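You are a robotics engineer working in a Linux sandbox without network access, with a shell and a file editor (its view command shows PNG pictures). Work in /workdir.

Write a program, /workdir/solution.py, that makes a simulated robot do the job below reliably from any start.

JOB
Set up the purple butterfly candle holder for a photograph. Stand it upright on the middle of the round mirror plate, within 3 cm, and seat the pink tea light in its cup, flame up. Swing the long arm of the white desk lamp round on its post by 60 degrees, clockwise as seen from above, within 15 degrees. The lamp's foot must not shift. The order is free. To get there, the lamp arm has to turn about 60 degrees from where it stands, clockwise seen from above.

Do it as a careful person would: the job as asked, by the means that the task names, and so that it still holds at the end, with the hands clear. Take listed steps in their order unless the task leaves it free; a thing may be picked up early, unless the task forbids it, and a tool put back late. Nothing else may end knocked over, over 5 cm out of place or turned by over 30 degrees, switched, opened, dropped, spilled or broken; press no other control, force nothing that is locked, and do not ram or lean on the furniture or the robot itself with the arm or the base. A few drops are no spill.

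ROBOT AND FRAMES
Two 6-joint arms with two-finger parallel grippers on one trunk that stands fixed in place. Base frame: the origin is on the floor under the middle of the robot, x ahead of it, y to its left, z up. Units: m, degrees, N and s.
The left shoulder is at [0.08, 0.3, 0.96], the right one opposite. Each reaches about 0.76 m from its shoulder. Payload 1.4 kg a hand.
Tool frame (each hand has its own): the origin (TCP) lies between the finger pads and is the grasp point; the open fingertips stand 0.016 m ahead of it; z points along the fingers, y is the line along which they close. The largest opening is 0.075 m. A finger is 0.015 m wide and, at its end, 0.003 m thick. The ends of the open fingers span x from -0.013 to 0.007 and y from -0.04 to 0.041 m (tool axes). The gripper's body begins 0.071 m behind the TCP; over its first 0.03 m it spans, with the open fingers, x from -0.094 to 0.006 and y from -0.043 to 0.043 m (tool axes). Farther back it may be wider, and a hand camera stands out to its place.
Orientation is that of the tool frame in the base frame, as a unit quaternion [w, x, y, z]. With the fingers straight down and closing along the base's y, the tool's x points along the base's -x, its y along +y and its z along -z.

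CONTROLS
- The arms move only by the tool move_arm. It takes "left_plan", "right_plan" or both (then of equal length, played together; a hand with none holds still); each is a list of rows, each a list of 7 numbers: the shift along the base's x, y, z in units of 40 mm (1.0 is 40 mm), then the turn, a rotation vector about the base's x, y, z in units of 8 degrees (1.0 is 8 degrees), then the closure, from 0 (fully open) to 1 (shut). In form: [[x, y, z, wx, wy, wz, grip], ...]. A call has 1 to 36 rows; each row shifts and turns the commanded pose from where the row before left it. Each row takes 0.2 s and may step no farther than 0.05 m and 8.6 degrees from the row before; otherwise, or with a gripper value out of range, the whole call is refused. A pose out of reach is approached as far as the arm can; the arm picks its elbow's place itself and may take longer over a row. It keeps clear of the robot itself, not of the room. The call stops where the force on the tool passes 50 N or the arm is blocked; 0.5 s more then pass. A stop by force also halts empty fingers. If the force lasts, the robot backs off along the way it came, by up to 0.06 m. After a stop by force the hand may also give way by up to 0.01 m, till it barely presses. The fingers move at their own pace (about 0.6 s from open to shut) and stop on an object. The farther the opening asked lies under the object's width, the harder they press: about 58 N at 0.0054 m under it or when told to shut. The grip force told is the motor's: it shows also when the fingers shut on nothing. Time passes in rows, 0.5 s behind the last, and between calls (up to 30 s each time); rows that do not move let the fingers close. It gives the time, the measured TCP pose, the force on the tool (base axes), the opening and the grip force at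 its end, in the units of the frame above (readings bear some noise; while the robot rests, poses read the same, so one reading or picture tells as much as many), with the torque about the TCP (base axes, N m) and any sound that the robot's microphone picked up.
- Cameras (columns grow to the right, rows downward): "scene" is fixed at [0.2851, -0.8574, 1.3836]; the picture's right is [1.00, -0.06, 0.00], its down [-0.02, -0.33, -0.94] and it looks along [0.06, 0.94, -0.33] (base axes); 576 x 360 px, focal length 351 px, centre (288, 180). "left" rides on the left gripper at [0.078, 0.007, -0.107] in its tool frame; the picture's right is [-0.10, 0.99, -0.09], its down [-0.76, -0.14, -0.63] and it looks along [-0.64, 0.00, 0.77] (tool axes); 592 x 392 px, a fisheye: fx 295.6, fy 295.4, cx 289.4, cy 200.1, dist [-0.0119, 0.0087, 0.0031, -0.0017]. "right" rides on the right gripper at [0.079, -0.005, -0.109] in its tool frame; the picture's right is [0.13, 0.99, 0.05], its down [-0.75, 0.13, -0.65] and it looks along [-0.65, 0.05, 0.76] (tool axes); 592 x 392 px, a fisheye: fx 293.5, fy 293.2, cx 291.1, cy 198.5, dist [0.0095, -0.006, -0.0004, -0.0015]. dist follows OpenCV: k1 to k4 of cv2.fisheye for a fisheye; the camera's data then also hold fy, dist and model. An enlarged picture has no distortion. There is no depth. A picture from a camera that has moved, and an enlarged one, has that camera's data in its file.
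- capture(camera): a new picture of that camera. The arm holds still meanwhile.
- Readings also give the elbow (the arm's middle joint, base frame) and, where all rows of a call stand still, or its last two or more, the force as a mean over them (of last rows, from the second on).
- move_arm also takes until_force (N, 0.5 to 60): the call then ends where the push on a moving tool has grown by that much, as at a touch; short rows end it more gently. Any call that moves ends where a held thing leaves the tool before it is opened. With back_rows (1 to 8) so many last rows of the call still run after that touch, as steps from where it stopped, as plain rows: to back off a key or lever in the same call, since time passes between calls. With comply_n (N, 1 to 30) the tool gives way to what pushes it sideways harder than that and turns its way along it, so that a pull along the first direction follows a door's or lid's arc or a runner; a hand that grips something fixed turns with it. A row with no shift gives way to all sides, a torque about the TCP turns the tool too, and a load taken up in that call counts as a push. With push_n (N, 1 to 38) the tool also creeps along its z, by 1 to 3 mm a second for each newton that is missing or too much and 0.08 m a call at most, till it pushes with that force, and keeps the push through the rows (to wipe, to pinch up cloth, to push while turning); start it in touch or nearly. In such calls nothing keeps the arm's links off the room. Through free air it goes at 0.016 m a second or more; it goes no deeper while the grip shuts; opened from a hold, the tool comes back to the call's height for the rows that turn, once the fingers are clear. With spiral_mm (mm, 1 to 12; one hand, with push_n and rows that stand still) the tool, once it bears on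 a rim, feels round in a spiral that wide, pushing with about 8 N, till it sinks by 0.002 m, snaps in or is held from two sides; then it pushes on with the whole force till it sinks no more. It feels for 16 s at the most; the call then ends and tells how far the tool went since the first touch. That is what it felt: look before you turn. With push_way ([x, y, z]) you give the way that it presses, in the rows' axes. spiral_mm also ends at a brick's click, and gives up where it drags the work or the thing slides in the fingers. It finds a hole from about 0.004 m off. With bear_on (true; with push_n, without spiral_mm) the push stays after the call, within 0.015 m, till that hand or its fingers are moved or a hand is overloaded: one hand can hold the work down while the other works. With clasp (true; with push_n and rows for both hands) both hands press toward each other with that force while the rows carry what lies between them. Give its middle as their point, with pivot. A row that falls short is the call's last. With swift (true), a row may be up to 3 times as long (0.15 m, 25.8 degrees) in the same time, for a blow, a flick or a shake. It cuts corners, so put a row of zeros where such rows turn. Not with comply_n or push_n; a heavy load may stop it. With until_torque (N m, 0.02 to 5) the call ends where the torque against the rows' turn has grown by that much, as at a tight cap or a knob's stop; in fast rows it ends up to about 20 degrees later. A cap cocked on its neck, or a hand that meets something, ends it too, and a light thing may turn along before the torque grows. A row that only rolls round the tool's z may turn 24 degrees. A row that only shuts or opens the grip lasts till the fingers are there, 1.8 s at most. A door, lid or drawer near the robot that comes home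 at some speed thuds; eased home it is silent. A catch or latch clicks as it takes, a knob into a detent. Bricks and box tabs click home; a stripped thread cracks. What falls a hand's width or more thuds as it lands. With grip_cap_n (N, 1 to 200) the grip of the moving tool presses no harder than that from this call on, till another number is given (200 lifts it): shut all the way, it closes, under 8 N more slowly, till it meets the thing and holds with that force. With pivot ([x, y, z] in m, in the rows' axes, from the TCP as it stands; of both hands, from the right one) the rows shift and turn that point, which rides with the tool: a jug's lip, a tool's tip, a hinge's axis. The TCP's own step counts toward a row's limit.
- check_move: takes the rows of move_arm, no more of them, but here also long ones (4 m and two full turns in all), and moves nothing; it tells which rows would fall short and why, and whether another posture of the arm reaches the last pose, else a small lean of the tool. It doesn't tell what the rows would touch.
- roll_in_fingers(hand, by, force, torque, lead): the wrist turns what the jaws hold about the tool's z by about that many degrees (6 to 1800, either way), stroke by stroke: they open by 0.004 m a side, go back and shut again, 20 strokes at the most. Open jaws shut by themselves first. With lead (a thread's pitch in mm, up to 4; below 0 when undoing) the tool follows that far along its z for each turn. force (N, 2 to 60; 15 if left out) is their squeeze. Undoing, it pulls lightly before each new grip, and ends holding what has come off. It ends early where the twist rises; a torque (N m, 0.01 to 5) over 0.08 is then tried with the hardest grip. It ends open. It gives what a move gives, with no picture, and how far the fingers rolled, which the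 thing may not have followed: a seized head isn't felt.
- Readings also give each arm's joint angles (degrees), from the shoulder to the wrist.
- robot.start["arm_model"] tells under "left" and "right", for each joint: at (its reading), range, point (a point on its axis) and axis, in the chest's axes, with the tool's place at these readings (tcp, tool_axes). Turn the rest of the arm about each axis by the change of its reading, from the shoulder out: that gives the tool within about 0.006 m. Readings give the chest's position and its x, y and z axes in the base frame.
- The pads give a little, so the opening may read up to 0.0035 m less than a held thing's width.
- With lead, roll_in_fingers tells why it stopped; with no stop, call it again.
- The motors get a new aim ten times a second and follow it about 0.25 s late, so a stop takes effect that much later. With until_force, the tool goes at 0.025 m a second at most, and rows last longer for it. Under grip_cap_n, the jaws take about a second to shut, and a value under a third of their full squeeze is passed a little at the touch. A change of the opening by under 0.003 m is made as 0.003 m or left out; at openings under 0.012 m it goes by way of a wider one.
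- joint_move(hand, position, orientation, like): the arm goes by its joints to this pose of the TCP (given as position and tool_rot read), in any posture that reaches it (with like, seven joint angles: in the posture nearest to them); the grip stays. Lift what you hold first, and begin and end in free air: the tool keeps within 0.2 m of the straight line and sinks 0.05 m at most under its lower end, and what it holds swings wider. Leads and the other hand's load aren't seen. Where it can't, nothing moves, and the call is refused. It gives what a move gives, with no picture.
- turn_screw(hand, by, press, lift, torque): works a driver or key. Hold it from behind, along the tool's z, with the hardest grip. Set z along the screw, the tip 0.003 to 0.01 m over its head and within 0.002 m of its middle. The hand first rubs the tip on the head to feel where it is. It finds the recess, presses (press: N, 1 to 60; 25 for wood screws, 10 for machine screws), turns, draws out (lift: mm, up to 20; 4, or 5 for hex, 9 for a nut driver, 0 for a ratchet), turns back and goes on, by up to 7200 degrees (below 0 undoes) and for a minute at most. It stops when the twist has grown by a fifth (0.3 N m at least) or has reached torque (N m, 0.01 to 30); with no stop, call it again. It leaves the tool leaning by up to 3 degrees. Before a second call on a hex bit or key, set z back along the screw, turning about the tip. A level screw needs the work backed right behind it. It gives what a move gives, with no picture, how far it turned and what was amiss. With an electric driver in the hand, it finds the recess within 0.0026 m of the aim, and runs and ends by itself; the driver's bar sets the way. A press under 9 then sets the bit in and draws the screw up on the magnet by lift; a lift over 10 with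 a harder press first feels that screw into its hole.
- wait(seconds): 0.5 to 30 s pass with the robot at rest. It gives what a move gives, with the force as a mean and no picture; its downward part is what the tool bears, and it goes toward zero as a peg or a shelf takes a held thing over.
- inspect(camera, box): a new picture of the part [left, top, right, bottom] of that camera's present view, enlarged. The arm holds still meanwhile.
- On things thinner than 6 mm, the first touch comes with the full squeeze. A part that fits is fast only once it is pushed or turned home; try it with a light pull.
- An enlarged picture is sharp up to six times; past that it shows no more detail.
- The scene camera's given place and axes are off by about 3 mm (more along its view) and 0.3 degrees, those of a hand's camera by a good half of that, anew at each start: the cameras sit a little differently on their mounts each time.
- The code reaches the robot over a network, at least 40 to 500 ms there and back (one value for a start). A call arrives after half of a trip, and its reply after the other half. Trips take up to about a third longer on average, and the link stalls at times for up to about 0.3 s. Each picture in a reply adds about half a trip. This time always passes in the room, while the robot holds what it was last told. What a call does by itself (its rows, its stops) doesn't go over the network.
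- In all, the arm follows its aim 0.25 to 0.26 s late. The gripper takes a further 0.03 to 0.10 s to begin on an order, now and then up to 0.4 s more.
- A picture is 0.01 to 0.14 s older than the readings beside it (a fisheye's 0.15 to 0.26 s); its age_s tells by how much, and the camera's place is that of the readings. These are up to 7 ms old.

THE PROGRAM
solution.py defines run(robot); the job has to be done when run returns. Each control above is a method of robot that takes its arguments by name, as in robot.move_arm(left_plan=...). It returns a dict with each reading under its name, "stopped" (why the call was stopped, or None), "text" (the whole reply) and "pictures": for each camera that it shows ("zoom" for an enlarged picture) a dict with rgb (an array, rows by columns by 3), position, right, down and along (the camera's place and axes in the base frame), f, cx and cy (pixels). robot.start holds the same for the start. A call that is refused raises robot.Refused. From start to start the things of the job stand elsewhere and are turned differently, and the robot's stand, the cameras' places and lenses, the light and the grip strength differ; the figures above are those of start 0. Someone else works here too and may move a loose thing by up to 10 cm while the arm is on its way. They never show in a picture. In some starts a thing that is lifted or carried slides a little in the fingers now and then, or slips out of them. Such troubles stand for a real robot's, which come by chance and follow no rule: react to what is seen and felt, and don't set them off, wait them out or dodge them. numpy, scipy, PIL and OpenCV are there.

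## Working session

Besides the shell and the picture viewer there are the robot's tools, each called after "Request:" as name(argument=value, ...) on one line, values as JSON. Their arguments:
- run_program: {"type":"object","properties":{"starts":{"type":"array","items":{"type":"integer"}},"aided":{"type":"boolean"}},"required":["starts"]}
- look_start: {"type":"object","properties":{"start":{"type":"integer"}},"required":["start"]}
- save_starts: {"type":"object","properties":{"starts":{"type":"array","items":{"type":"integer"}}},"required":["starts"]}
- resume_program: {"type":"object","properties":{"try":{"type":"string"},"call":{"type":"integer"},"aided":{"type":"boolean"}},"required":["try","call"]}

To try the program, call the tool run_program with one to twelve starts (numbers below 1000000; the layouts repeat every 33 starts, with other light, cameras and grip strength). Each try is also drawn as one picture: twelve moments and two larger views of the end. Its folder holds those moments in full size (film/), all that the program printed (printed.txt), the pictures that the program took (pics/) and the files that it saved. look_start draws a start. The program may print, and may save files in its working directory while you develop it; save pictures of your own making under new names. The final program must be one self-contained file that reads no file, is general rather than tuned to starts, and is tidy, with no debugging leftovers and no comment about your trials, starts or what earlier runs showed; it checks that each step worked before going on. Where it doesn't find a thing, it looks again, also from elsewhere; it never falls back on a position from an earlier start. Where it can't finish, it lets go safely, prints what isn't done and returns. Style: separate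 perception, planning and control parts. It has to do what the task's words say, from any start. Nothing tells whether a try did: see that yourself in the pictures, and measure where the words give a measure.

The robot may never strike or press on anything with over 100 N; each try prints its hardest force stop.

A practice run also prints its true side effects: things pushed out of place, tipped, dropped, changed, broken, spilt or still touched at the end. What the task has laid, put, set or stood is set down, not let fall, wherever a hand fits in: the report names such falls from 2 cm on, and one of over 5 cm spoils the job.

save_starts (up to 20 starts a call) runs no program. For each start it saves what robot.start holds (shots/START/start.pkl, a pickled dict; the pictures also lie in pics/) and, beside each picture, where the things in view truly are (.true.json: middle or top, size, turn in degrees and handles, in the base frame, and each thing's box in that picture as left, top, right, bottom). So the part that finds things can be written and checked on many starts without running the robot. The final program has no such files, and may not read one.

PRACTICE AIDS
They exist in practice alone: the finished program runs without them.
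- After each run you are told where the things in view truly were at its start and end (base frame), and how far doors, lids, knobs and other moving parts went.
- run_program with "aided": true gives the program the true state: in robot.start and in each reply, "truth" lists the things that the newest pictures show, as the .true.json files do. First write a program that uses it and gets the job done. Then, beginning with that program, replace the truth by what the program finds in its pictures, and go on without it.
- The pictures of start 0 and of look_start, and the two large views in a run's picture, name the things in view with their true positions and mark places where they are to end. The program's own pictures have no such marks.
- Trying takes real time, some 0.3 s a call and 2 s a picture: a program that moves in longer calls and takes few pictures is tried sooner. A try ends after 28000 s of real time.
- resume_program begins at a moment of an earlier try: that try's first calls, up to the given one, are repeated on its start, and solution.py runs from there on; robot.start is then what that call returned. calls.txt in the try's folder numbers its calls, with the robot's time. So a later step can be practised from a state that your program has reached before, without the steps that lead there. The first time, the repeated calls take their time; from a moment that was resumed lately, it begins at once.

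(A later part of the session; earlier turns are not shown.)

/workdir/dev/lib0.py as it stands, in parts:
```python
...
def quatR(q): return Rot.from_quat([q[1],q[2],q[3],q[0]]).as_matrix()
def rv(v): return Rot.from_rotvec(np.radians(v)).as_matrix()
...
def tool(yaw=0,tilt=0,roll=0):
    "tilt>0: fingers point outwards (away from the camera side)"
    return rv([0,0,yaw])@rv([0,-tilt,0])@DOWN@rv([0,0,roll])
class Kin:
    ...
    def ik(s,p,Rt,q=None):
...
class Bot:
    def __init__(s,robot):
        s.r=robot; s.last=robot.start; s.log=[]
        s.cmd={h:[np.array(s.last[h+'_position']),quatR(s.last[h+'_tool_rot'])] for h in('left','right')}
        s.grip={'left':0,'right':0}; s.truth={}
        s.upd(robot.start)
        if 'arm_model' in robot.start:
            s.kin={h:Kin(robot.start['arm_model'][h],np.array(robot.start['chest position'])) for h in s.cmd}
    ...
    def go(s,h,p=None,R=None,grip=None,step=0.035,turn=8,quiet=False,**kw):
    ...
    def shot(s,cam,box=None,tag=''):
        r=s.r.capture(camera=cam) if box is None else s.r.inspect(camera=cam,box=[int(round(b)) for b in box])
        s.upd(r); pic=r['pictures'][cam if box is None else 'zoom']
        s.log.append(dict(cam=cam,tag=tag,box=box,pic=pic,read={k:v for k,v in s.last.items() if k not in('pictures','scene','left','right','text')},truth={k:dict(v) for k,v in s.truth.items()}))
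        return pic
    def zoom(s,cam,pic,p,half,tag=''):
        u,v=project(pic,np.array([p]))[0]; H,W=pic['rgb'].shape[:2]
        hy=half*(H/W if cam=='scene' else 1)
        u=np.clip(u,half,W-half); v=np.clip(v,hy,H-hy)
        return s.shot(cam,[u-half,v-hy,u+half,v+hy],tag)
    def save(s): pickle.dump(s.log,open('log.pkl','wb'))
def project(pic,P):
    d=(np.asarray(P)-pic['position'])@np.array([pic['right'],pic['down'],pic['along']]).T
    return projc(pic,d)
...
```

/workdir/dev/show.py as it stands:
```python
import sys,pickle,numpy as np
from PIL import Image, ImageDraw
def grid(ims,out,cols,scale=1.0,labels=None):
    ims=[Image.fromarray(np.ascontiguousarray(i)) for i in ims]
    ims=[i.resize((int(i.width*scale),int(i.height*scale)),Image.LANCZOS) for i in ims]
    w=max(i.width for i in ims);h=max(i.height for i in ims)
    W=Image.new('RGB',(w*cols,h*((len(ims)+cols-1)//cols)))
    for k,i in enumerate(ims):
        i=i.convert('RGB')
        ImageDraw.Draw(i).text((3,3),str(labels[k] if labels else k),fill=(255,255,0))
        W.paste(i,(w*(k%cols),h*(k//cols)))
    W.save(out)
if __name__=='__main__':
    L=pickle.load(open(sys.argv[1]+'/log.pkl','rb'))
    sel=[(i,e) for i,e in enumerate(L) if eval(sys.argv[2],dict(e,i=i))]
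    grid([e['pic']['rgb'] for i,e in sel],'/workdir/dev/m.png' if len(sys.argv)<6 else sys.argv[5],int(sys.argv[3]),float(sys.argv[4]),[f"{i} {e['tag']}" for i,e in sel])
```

View /workdir/dev/m.png

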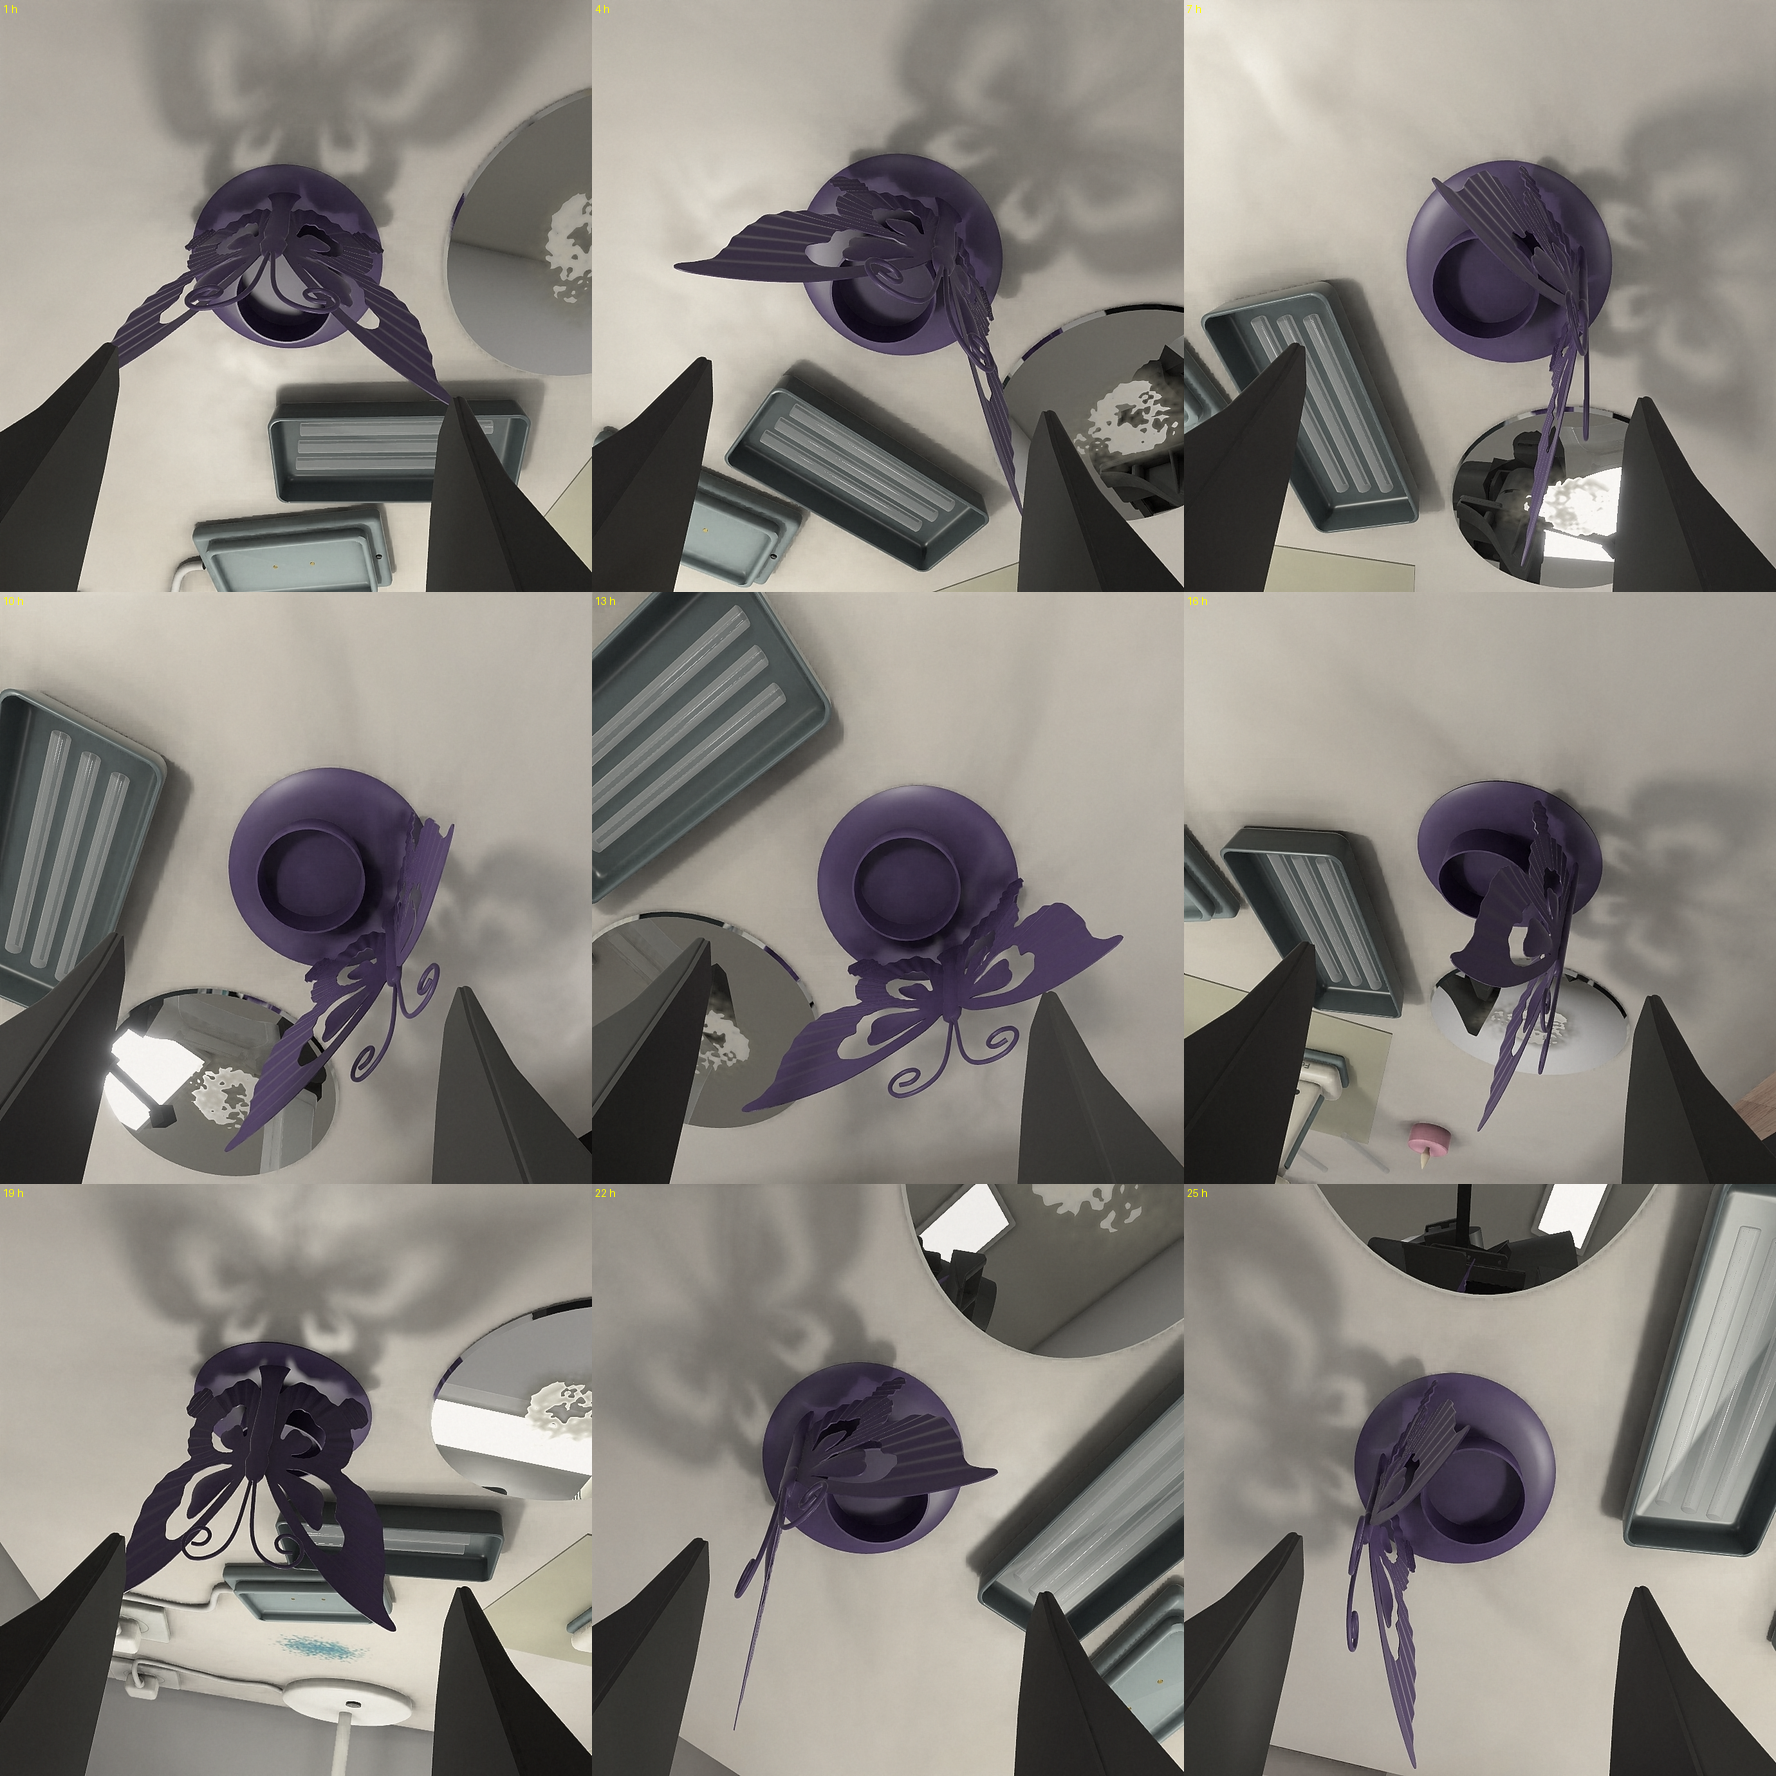

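View /workdir/dev/m2.png

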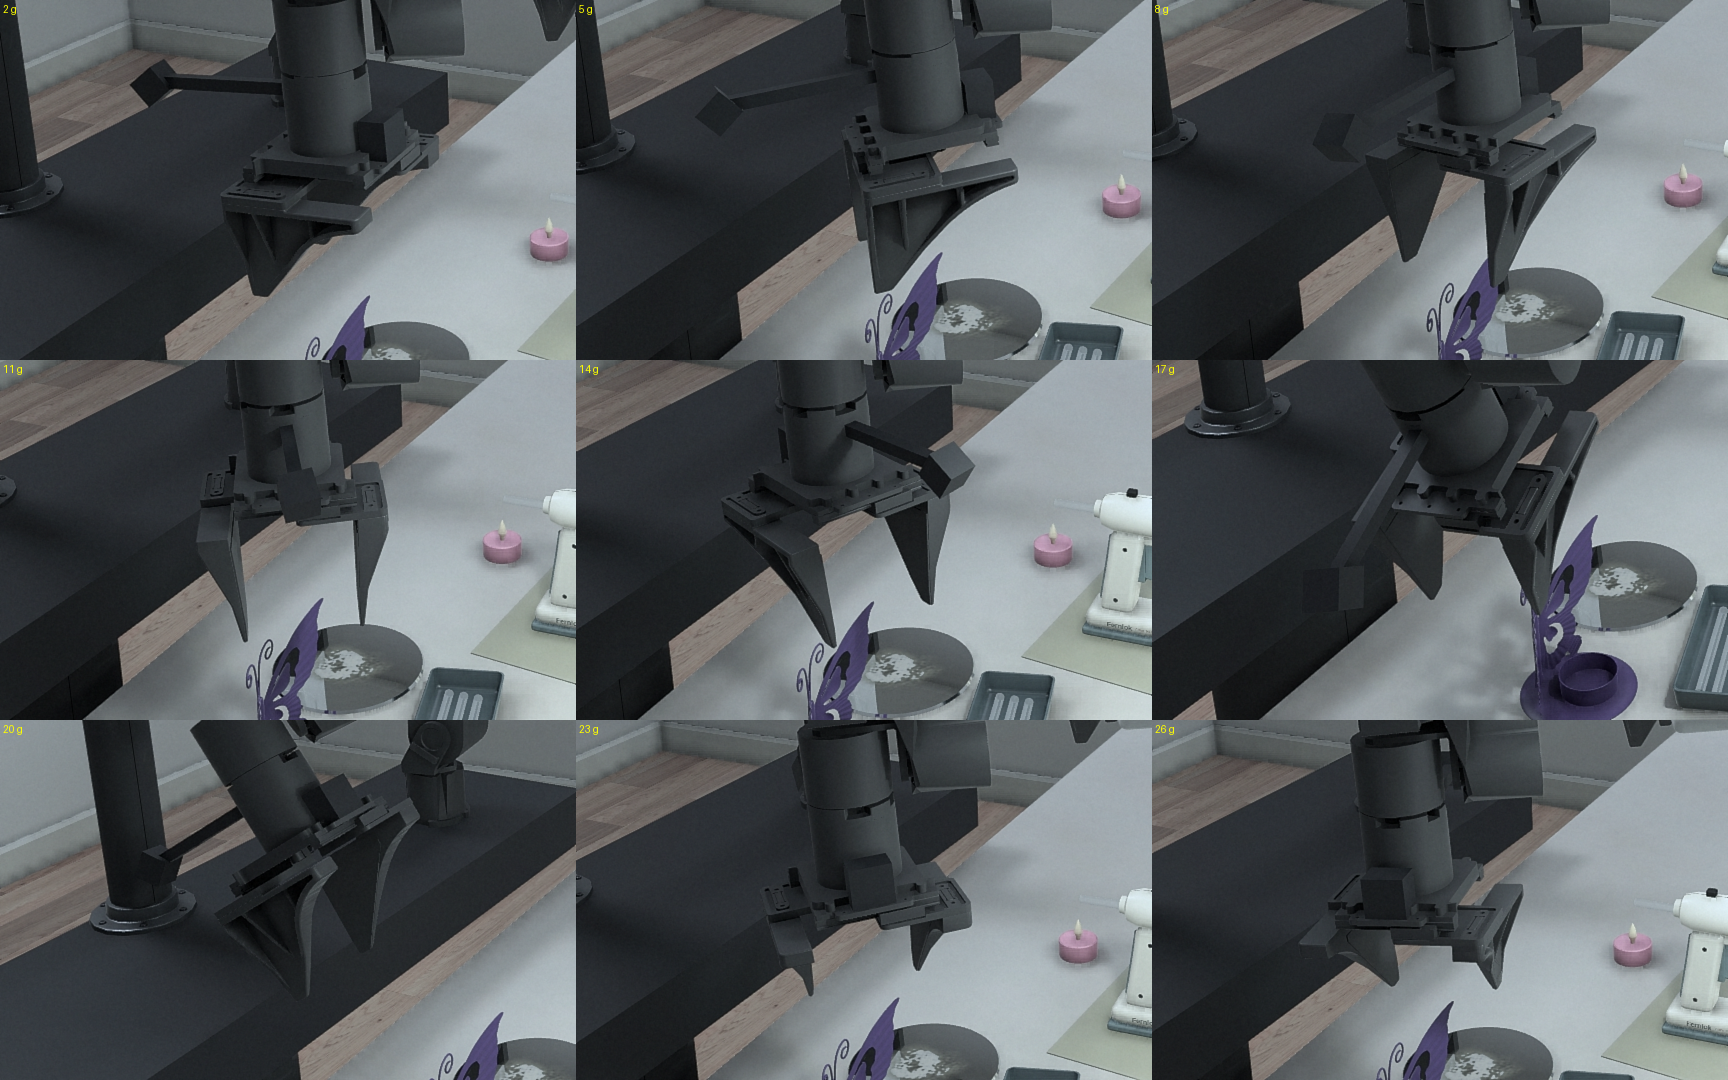

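```bash
cd /workdir; cat > dev/ba.py <<'E'
import sys; sys.path.insert(0,'dev')
from lib0 import *
from show import grid
from scipy.optimize import least_squares
from scipy.ndimage import map_coordinates
np.set_printoptions(suppress=True,linewidth=200)
L=pickle.load(open('runs/004_start34/log.pkl','rb'))
ids=[1,4,7,10,13,16,19,22,25]
KP={4:{'A':(82,267)},7:{'A':(249,177),'B':(339,566)},10:{'A':(453,232),'B':(226,559)},13:{'A':(531,344),'B':(150,518),'T':(360,428)},16:{'A':(266,363),'B':(295,539)},19:{'B':(392,446),'T':(254,298)},22:{'B':(405,288),'A':(143,546)},25:{'A':(231,584),'B':(282,243)},1:{'T':(273,258)}}
KP[10]['T']=(393,392); KP[4]['T']=(352,268)
O=np.array([0.374,-0.095,0.764]); RH=rv([0,0,14])
def purple(rgb):
    f=cv2.GaussianBlur(rgb.astype(np.float32),(0,0),0.8); f=f/np.median(f.reshape(-1,3),0)*150+4
    return np.log(f[...,2]/f[...,1])*0.7+0.3*np.log(f[...,0]/f[...,1])
def cam(i,x):
    pic=L[i]['pic']; tcp=np.array(L[i]['read']['right_position']); dR=rv(x[:3])
    return dict(pic,position=tcp+dR@(pic['position']-tcp)+x[3:6]/1000,right=dR@pic['right'],down=dR@pic['down'],along=dR@pic['along'])
W=lambda P:O+np.atleast_2d(P)@RH.T
th=np.linspace(0,2*np.pi,120,endpoint=False)
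circ=lambda r,z,x=0:np.c_[x+r*np.cos(th),r*np.sin(th),0*th+z]
def edges(i,x,rng):
    c=cam(i,x); uv=project(c,W(circ(.0425,.0005))); n=project(c,W(circ(.0435,.0005)))-uv
    t=np.roll(uv,-1,0)-np.roll(uv,1,0); nn=np.c_[t[:,1],-t[:,0]]; nn/=np.linalg.norm(nn,axis=1)[:,None]; nn*=np.sign((nn*n).sum(1))[:,None]
    s=np.arange(-rng,rng+.1,.25); P=uv[:,None]+s[None,:,None]*nn[:,None]
    g=cv2.GaussianBlur(L[i]['pic']['rgb'][...,1].astype(np.float32),(0,0),0.8)
    pr=map_coordinates(g,[P[...,1],P[...,0]],order=3); d=np.gradient(pr,axis=1); k=d.argmax(1); ok=(d.max(1)>2.5)&(k>0)&(k<len(s)-1)
    return P[np.arange(120),k],nn,ok
X=np.zeros((9,6)); G=np.array([5,64,107,-30,62.])
for rng in (None,25,12,6,3,3):
    E=[edges(i,X[k],rng) for k,i in enumerate(ids)] if rng else None
    def res(v):
        X=v[:54].reshape(9,6); g=v[54:]/1000; r=[]
        pts={'A':[g[0],-g[1],g[2]],'B':[g[0],g[1],g[2]],'T':[g[3],0,g[4]]}
        for k,i in enumerate(ids):
            c=cam(i,X[k])
            for n,uv in KP[i].items(): r.append((project(c,W(pts[n]))[0]-uv)*.7)
            if E: 
                p,nn,ok=E[k]; r.append((((project(c,W(circ(.0425,.0005)))-p)*nn).sum(1))[ok])
            r.append(X[k]/np.array([4,4,4,6,6,6])*(0.3 if E else 3))
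        r.append([(v[55]-64)*.3,(v[56]-107)*.3])
        return np.concatenate(r)
    o=least_squares(res,np.r_[X.ravel(),G],loss='soft_l1' if (rng or 99)>10 else 'cauchy',f_scale=1); X=o.x[:54].reshape(9,6);G=o.x[54:]
    print(rng,G.round(2),np.median(abs(o.fun)))
ims=[]
for k,i in enumerate(ids):
    Rt=quatR(L[i]['read']['right_tool_rot'])
    print(i,'base',X[k].round(1),'tool',(Rt.T@X[k,:3]).round(1),(Rt.T@X[k,3:]).round(1),L[i]['read']['right_joint angles'])
    im=L[i]['pic']['rgb'].copy(); c=cam(i,X[k])
    for P in (circ(.0425,.0005),circ(.022,.018,.008)):
        for u,v in project(c,W(P))[::2]: im[int(round(v)),int(round(u))]=(0,255,0)
    u,v=project(c,W([0,0,0.01]))[0].astype(int); ims.append(im[v-130:v+130,u-130:u+130])
grid(ims,'dev/m.png',3,1.8)
pickle.dump([cam(i,X[k]) for k,i in enumerate(ids)],open('dev/holder_cams.pkl','wb'))
E
python3 dev/ba.py
```

```text
None [ -7.14  64.81 102.7  -35.98  61.32] 0.2908707014227516
25 [ -6.48  63.88 112.72 -32.05  65.6 ] 0.7516398780946574
12 [ -3.19  63.31 107.04 -30.96  60.43] 0.1874315743868693
6 [ -2.93  63.29 107.26 -30.4   61.2 ] 0.1256838839385135
3 [ -2.92  63.26 107.32 -30.42  61.13] 0.04175164820376341
3 [ -2.91  63.25 107.35 -30.4   61.22] 0.028306816394396722
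1 base [ 0.1 -3.4  6.6 -0.7  4.5 -0.1] tool [-0.  -3.4 -6.6] [0.7 4.5 0. ] [32.8, 23.7, 0.0, 86.5, 70.4, 89.9, 32.8]
4 base [-0.5 -2.9  3.6  1.2  7.2  1.9] tool [ 2.2 -1.9 -3.6] [-5.5  4.8 -1.9] [33.5, 26.1, 0.0, 86.6, 66.9, 90.2, -6.2]
7 base [-0.5 -3.5  4.8  1.1  7.6  2.8] tool [ 3.5 -0.1 -4.8] [-7.6  0.3 -2.9] [34.4, 26.0, 0.0, 87.9, 66.4, 90.2, -45.2]
10 base [-0.4 -3.8  5.1  0.4  9.1  4.3] tool [ 3.1  2.2 -5. ] [-7.7 -4.8 -4.4] [34.8, 24.9, 0.0, 90.0, 65.6, 90.1, -84.7]
13 base [-0.3 -4.   5.3 -0.7 10.4  5.7] tool [ 1.7  3.7 -5.3] [-5.8 -8.6 -5.8] [34.7, 23.7, 0.0, 91.5, 65.3, 89.9, -115.0]
16 base [-2.1 -5.1  4.2  0.9  4.9  3.3] tool [ 2.8  2.2 -5.9] [-5.8 -0.9 -1. ] [12.8, 11.1, 0.0, 107.1, 56.4, 65.9, -76.4]
19 base [ 0.3  0.4  3.8 10.2  6.3  8.9] tool [-2.2  0.4 -3.2] [-13.3   6.2  -2.5] [55.9, -8.6, 0.0, 128.8, 41.7, 114.1, 51.4]
22 base [-0.1 -3.7  5.3 -2.6  7.1  1.1] tool [-2.8 -2.4 -5.3] [ 7.1  2.6 -1.1] [31.5, 23.5, 0.0, 90.8, 65.4, 90.4, 81.0]
25 base [-0.1 -3.5  4.8 -1.1  7.6  2.1] tool [-3.5 -0.7 -4.8] [ 7.7  0.3 -2.1] [31.6, 23.4, 0.0, 91.5, 65.4, 90.2, 111.4]
```

View /workdir/dev/m.png

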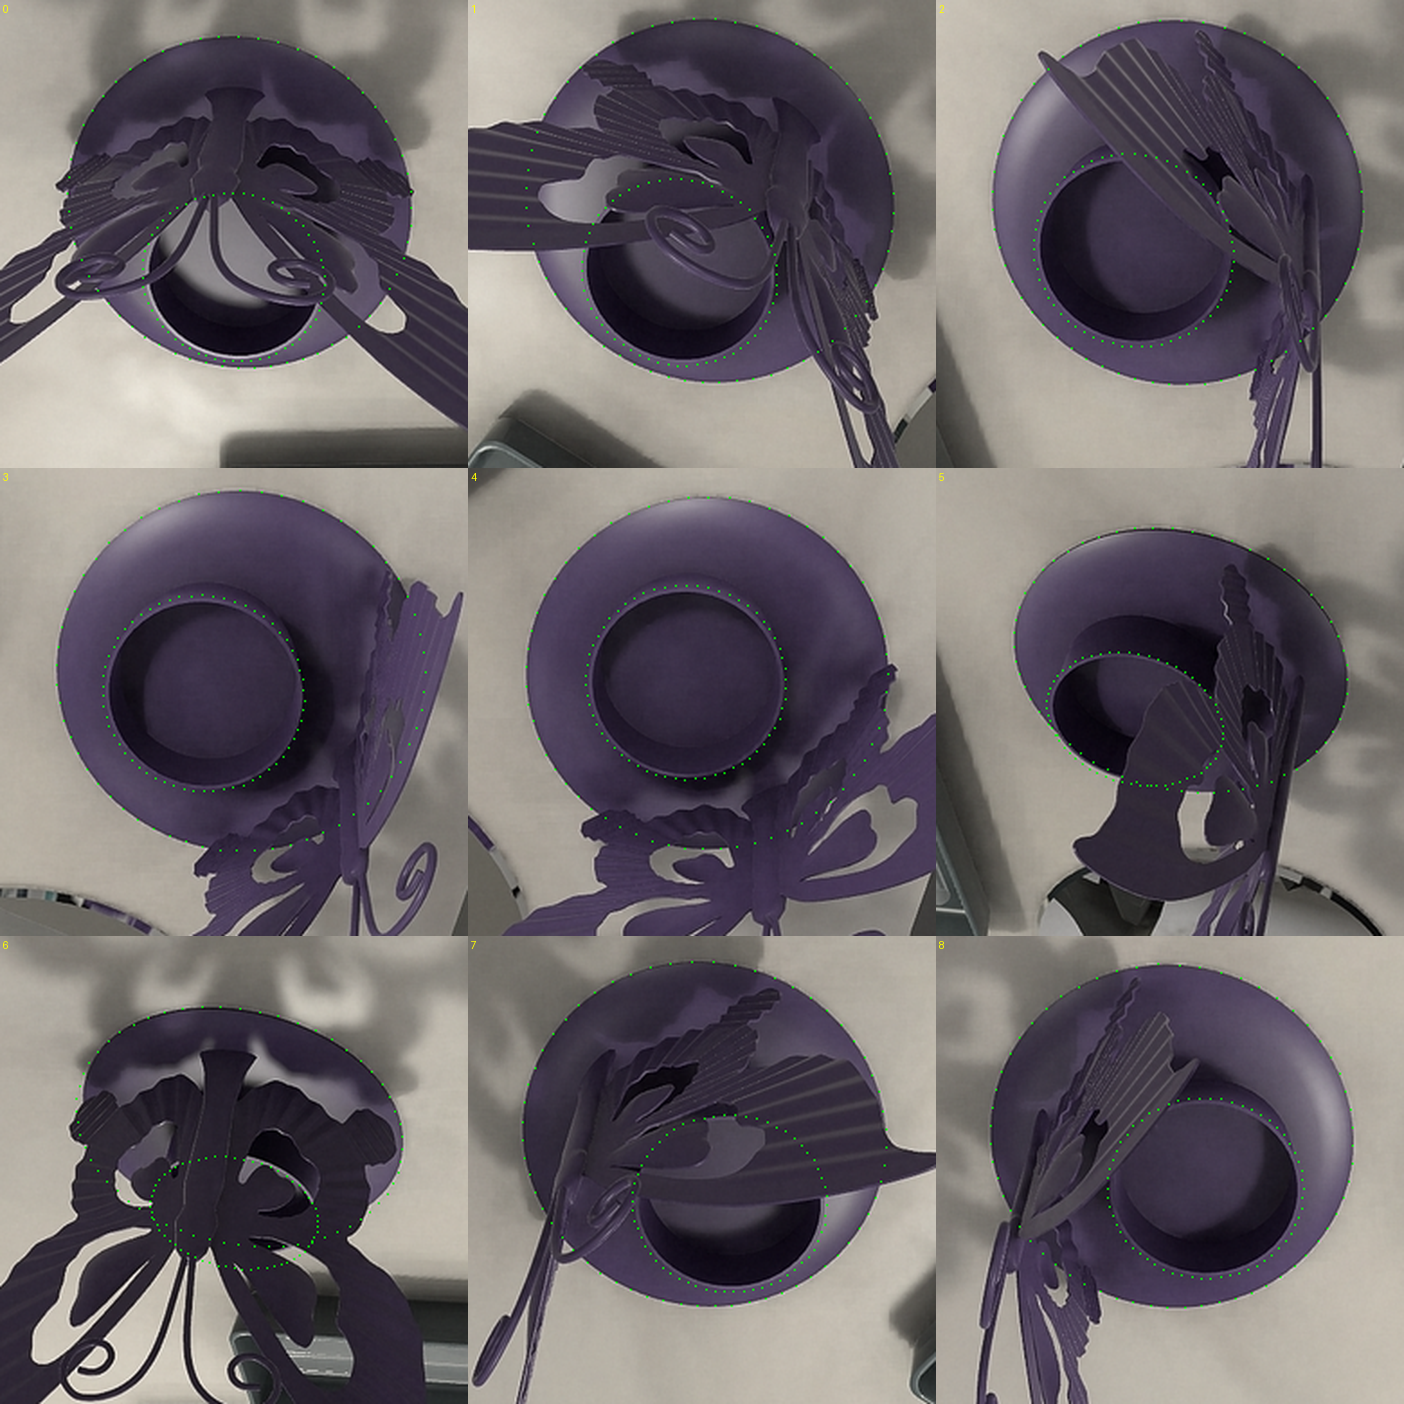

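```bash
cd /workdir; cat > dev/wing.py <<'E'
import sys; sys.path.insert(0,'dev')
from lib0 import *
from show import grid
C=pickle.load(open('dev/holder_cams.pkl','rb'))
O=np.array([0.374,-0.095,0.764]); RH=rv([0,0,14])
W=lambda P:O+P@RH.T
S=6
def rect(c,side,ang=np.radians(24),x0=-.031):
    s,z=np.meshgrid(np.arange(-5*S,75*S)/S/1000,np.arange(112*S,0,-1)/S/1000)
    P=np.stack([x0+s*np.sin(ang),side*s*np.cos(ang),z],-1)
    uv=project(c,W(P.reshape(-1,3))).reshape(*s.shape,2).astype(np.float32)
    im=cv2.remap(c['rgb'],uv[...,0],uv[...,1],cv2.INTER_CUBIC)
    im=(255*(im/255.)**0.6).astype(np.uint8)
    for k in range(0,80,10): im[::4,(k+5)*S]=(0,255,0); cv2.putText(im,str(k),((k+5)*S,665),0,.4,(255,255,0))
    for k in range(10,120,10): im[(112-k)*S,::4]=(0,255,0); cv2.putText(im,str(k),(0,(112-k)*S),0,.4,(255,255,0))
    return im
if __name__=='__main__':
    grid([rect(C[4],1),rect(C[4],-1),rect(C[6],1),rect(C[6],-1),rect(C[4],1,0,-.0305),rect(C[6],1,0,-.0305)],'dev/m.png',3,1.1)
E
python3 dev/wing.py
```

```text
(no output)
```

View /workdir/dev/m.png

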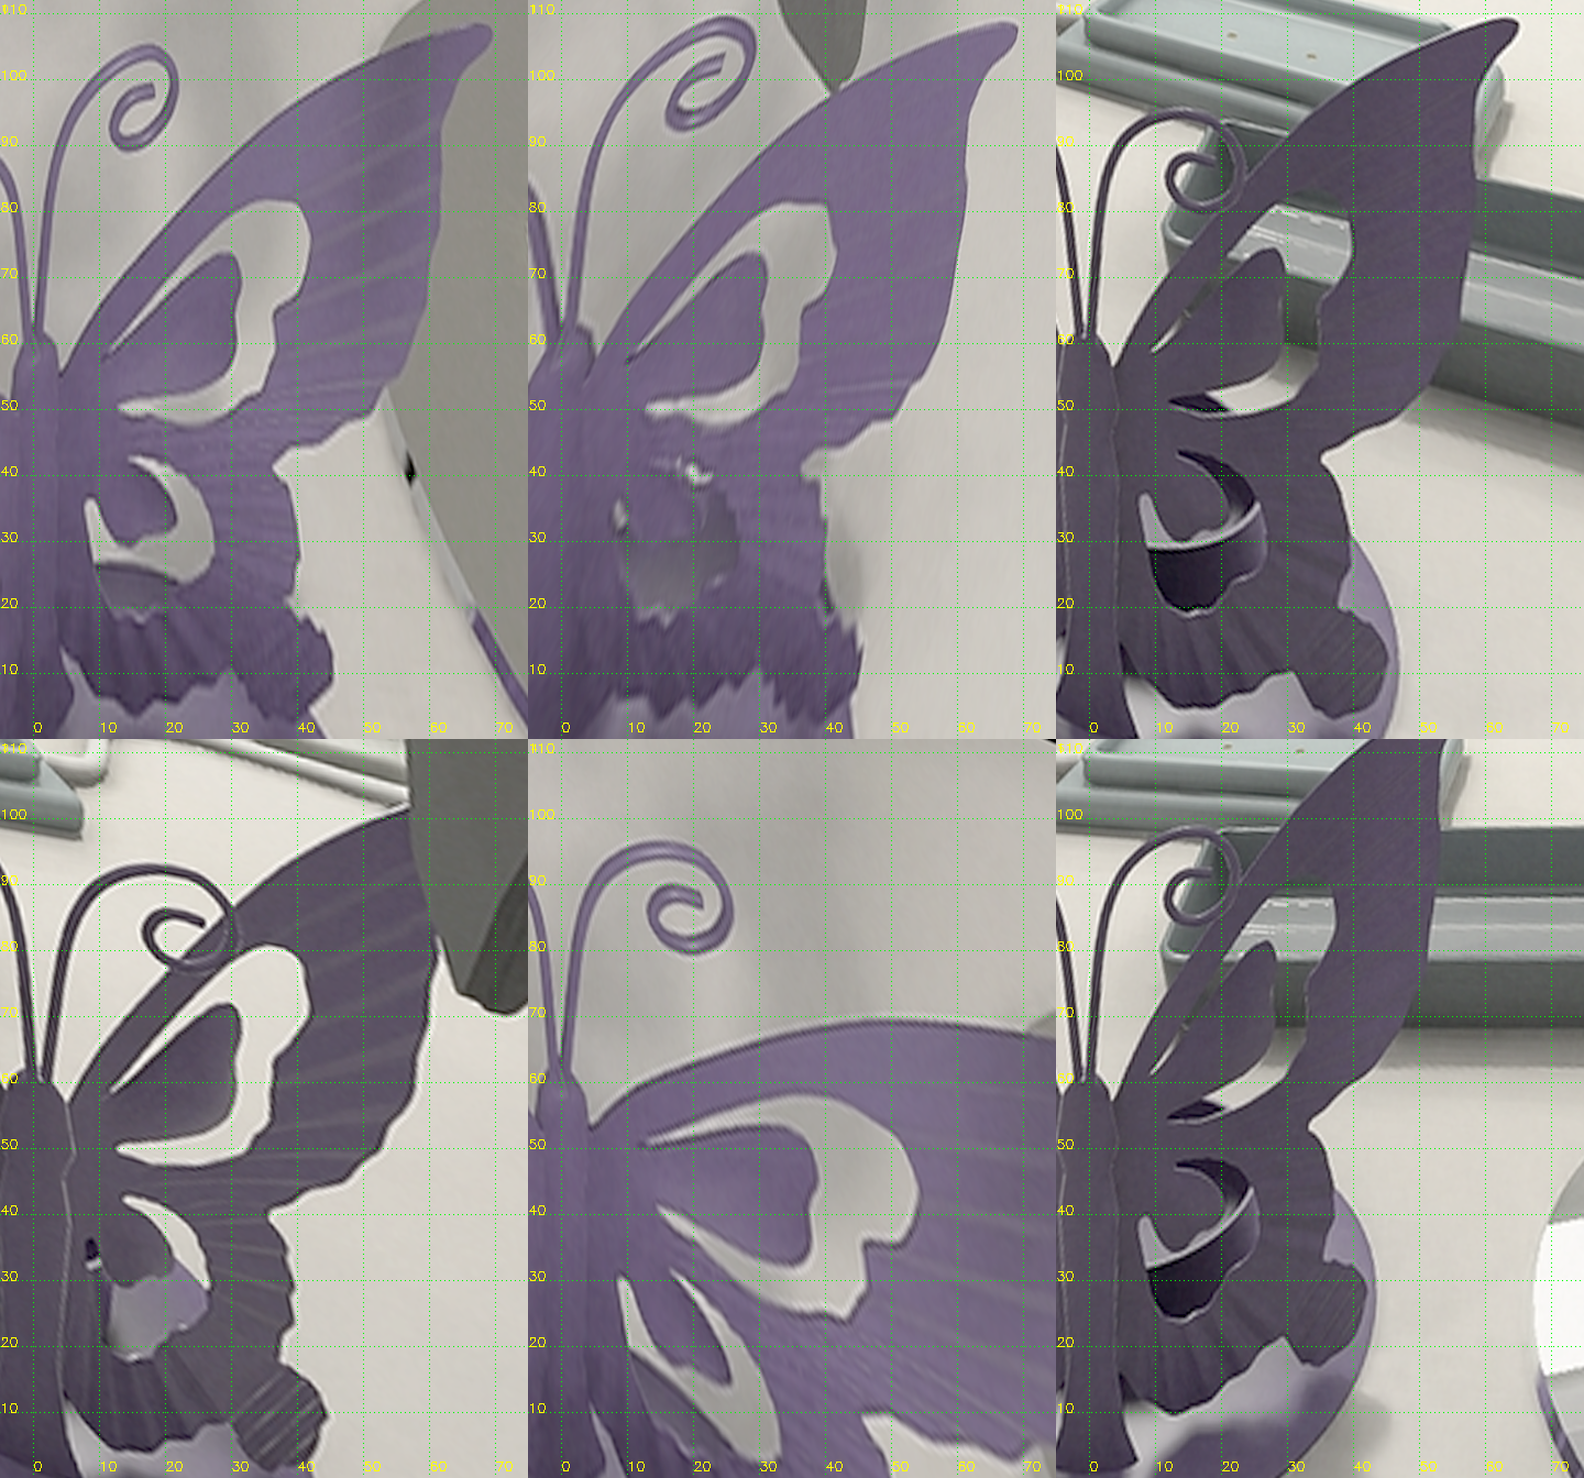

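```bash
cd /workdir; cat > dev/e2.py <<'E'
def run(robot):
    b=Bot(robot)
    try: main(b,robot)
    finally: b.save()
def main(b,robot):
    sc=robot.start['pictures']['scene']; L=b.truth['lamp arm']; T=np.array(b.truth['pink battery tea light']['centre'])
    b.go('left',[0.35,0.35,0.98],tool(0,10),quiet=1); b.go('right',[0.397,-0.3,0.98],quiet=1)
    piv=np.array(L['pivot'])
    b.zoom('scene',sc,L['handles'][0],60,'lamp'); b.zoom('scene',sc,piv,48,'lamp'); b.zoom('scene',sc,piv-[0,0,.4],60,'lamp')
    p=np.array([0.33,-0.3,1.0]); d=p-sc['position']; d/=np.linalg.norm(d)
    # tool y along the line of sight, then tool x
    y=d; z=np.array([0,0,-1.]); z-=y*(z@y); z/=np.linalg.norm(z); R=np.c_[np.cross(y,z),y,z]
    for RR,g in ((R,0),(R@rv([0,0,-90]),0),(R@rv([0,0,-90]),1)):
        print(b.kin['right'].ik(p,RR))
        b.go('right',p,RR,grip=g); robot.wait(seconds=1)
        b.zoom('scene',sc,p+RR@np.array([-.02,0,-.12]),150,'g'); b.zoom('scene',sc,p+RR@np.array([-.01,0,-.05]),75,'g')
        b.shot('right',tag='f')
    b.go('right',[0.35,-0.3,1.0],tool(20,60),grip=0)
    for p,yaw,tilt in (([0.45,-0.25,1.05],25,90),([0.5,-0.22,1.08],25,110),([0.5,-0.22,1.11],25,135)):
        b.go('right',p,tool(yaw,tilt)); robot.wait(seconds=.5); b.shot('right',tag='l'); b.shot('scene',tag='s')
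    for yaw,tilt,back in ((-60,0,.12),(-60,35,.06)):
        R=tool(yaw,tilt); b.go('left',T-R[:,2]*back,R); robot.wait(seconds=.5); pic=b.shot('left',tag='t'); b.zoom('left',pic,T,70,'t')
E
cat dev/lib0.py dev/e2.py > solution.py
```

```text
(no output)
```

Request:
run_program(starts=[5], aided=true)

```text
start 5: the program ran to its end; ended at 32 s after 41 calls; force stops 0; side effects: none; picture: runs/005_start5/film.png
truly, at the start (base frame, m): plain butterfly candle holder middle [0.356, -0.222, 0.819], turned -75.0 degrees; mirror candle plate top [0.318, 0.044, 0.768], turned 43.0 degrees; pink battery tea light middle [0.389, 0.337, 0.784], turned 83.0 degrees; plain holder cup top [0.363, -0.22, 0.769], turned -67.0 degrees; lamp arm middle [0.729, -0.083, 1.177], turned to 50.0 degrees (shut -60.0, open 60.0); hot glue stick middle [0.468, 0.374, 0.769], turned 77.0 degrees; hot glue stick middle [0.535, 0.321, 0.77], turned 140.0 degrees; hot glue stick middle [0.548, 0.165, 0.878], turned 21.0 degrees; glue gun switch middle [0.567, 0.172, 0.898], slid to 0.0 (shut 0.0, open 0.007); cordless glue gun middle [0.603, 0.186, 0.831], turned 21.0 degrees; glue gun trigger middle [0.585, 0.179, 0.843], slid to -0.0 (shut 0.0, open 0.008); silicone glue mat middle [0.586, 0.219, 0.766], turned -77.0 degrees; mirror candle plate middle [0.318, 0.044, 0.767], turned 43.0 degrees; hot glue stick middle [0.497, -0.024, 0.771], turned -102.0 degrees; hot glue stick middle [0.485, -0.02, 0.771], turned -102.0 degrees; hot glue stick middle [0.474, -0.015, 0.771], turned -102.0 degrees
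truly, at the end (base frame, m): plain butterfly candle holder middle [0.356, -0.222, 0.819], turned -75.0 degrees; mirror candle plate top [0.318, 0.044, 0.768], turned 43.0 degrees; pink battery tea light middle [0.389, 0.337, 0.784], turned 83.0 degrees; plain holder cup top [0.363, -0.22, 0.769], turned -67.0 degrees; lamp arm middle [0.729, -0.083, 1.177], turned to 50.0 degrees (shut -60.0, open 60.0); hot glue stick middle [0.468, 0.374, 0.769], turned 77.0 degrees; hot glue stick middle [0.535, 0.321, 0.77], turned 140.0 degrees; silicone glue mat middle [0.586, 0.219, 0.766], turned -77.0 degrees; hot glue stick middle [0.548, 0.165, 0.878], turned 21.0 degrees; cordless glue gun middle [0.603, 0.186, 0.831], turned 21.0 degrees; jewelled butterfly candle holder middle [0.574, 0.556, 0.784], turned 135.0 degrees; glue gun charger cord middle [0.668, -0.161, 0.774]; mirror candle plate middle [0.318, 0.044, 0.767], turned 43.0 degrees; glue stick tray middle [0.487, -0.018, 0.775], turned -102.0 degrees; glue gun charger middle [0.624, -0.034, 0.776], turned -99.0 degrees; glue gun charger plug middle [0.751, -0.205, 0.777], turned -89.0 degrees
truly, parts that move: lamp arm turns from -60 (shut) to 60 (open) degrees: 50 at the start, 50 to 50 on the way, 50 at the end; glue gun switch slides from 0 (shut) to 7 (open) mm: 0 at the start, 0 to 0 on the way, 0 at the end; glue gun trigger slides from 0 (shut) to 8 (open) mm: -0 at the start, -0 to -0 on the way, -0 at the end
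(array([ 10.32622375,  21.47406068,  79.81787005,  88.        ,
       115.40683981,  35.14820038]), np.float64(0.04067614707586859))
right t 4.8 cmd [ 0.33 -0.3   1.  ] err mm [26.1  0.3 -9.9] rot [10.7 -1.9  7.7] F [3.9, 0.4, 1.1] w 0.0749 0.1 q [6.9, 21.4, 0.0, 79.3, 87.5, 107.7, 21.2] None
(array([ 19.89585973,  19.57842891,  88.07151917,  88.        ,
       112.31603731, -44.94209277]), np.float64(0.02669176627640549))
right t 7.9 cmd [ 0.33 -0.3   1.  ] err mm [ 24.9  -1.  -10. ] rot [ -3.1 -35.3 -71.6] F [-3.0, -1.3, -1.7] w 0.0749 0.1 q [7.0, 21.5, 0.0, 79.5, 87.5, 107.6, 18.3] None
(array([ 19.89585973,  19.57842891,  88.07151917,  88.        ,
       112.31603731, -44.94209277]), np.float64(0.02669176627640549))
right t 11.5 cmd [ 0.33 -0.3   1.  ] err mm [ 24.5  -1.1 -10.3] rot [ -3.2 -35.2 -71.5] F [1.8, -0.1, 1.5] w 0.0 37.3 q [7.0, 21.4, 0.0, 79.6, 87.5, 107.6, 18.3] None
right t 17.0 cmd [ 0.35 -0.3   1.  ] err mm [23.6 -1.4 -9.6] rot [ 69.7  15.6 -34.1] F [4.5, -0.4, -0.9] w 0.0749 0.0 q [-26.6, -24.3, 0.0, 154.1, -12.4, 48.1, 58.8] None
right t 18.4 cmd [ 0.45 -0.25  1.05] err mm [19.9 -1.3 -8.5] rot [75.  24.7  6.4] F [-4.6, 0.7, 3.0] w 0.0749 0.1 q [-11.9, 12.7, 0.0, 149.3, -84.8, 54.7, 86.4] None
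right t 20.8 cmd [ 0.5  -0.22  1.08] err mm [-24.2 -28.1 -36.8] rot [66.2 37.7 21.1] F [-5.0, 1.2, 3.0] w 0.0749 0.0 q [-10.9, 15.0, 0.0, 148.0, -87.6, 55.7, 87.3] None
right t 23.2 cmd [ 0.5  -0.22  1.11] err mm [-23.9 -27.7 -66.3] rot [52.2 54.1 37.5] F [-1.6, 0.3, -0.4] w 0.0749 0.0 q [-10.8, 15.0, 0.0, 147.9, -87.6, 55.8, 87.3] None
left t 27.1 cmd [0.389 0.337 0.904] err mm [0.2 0.1 3.3] rot [-0.3 -0.3  0.5] F [-2.9, 0.8, 0.0] w 0.0749 0.0 q [-0.1, 18.9, 0.0, 99.0, 61.7, 89.6, -59.6] None
left t 30.3 cmd [0.3718 0.3668 0.8331] err mm [2.  2.2 4.5] rot [ 0.9 -0.4  0.5] F [0.1, -0.4, 2.1] w 0.0749 0.0 q [-22.6, 15.2, 0.0, 122.6, 36.0, 56.1, -80.6] None
```

```bash
cd /workdir; python3 dev/show.py runs/005_start5 "tag in('lamp',) or (tag=='t' and box) or i in (4,)" 3 1
```

```text
(no output)
```

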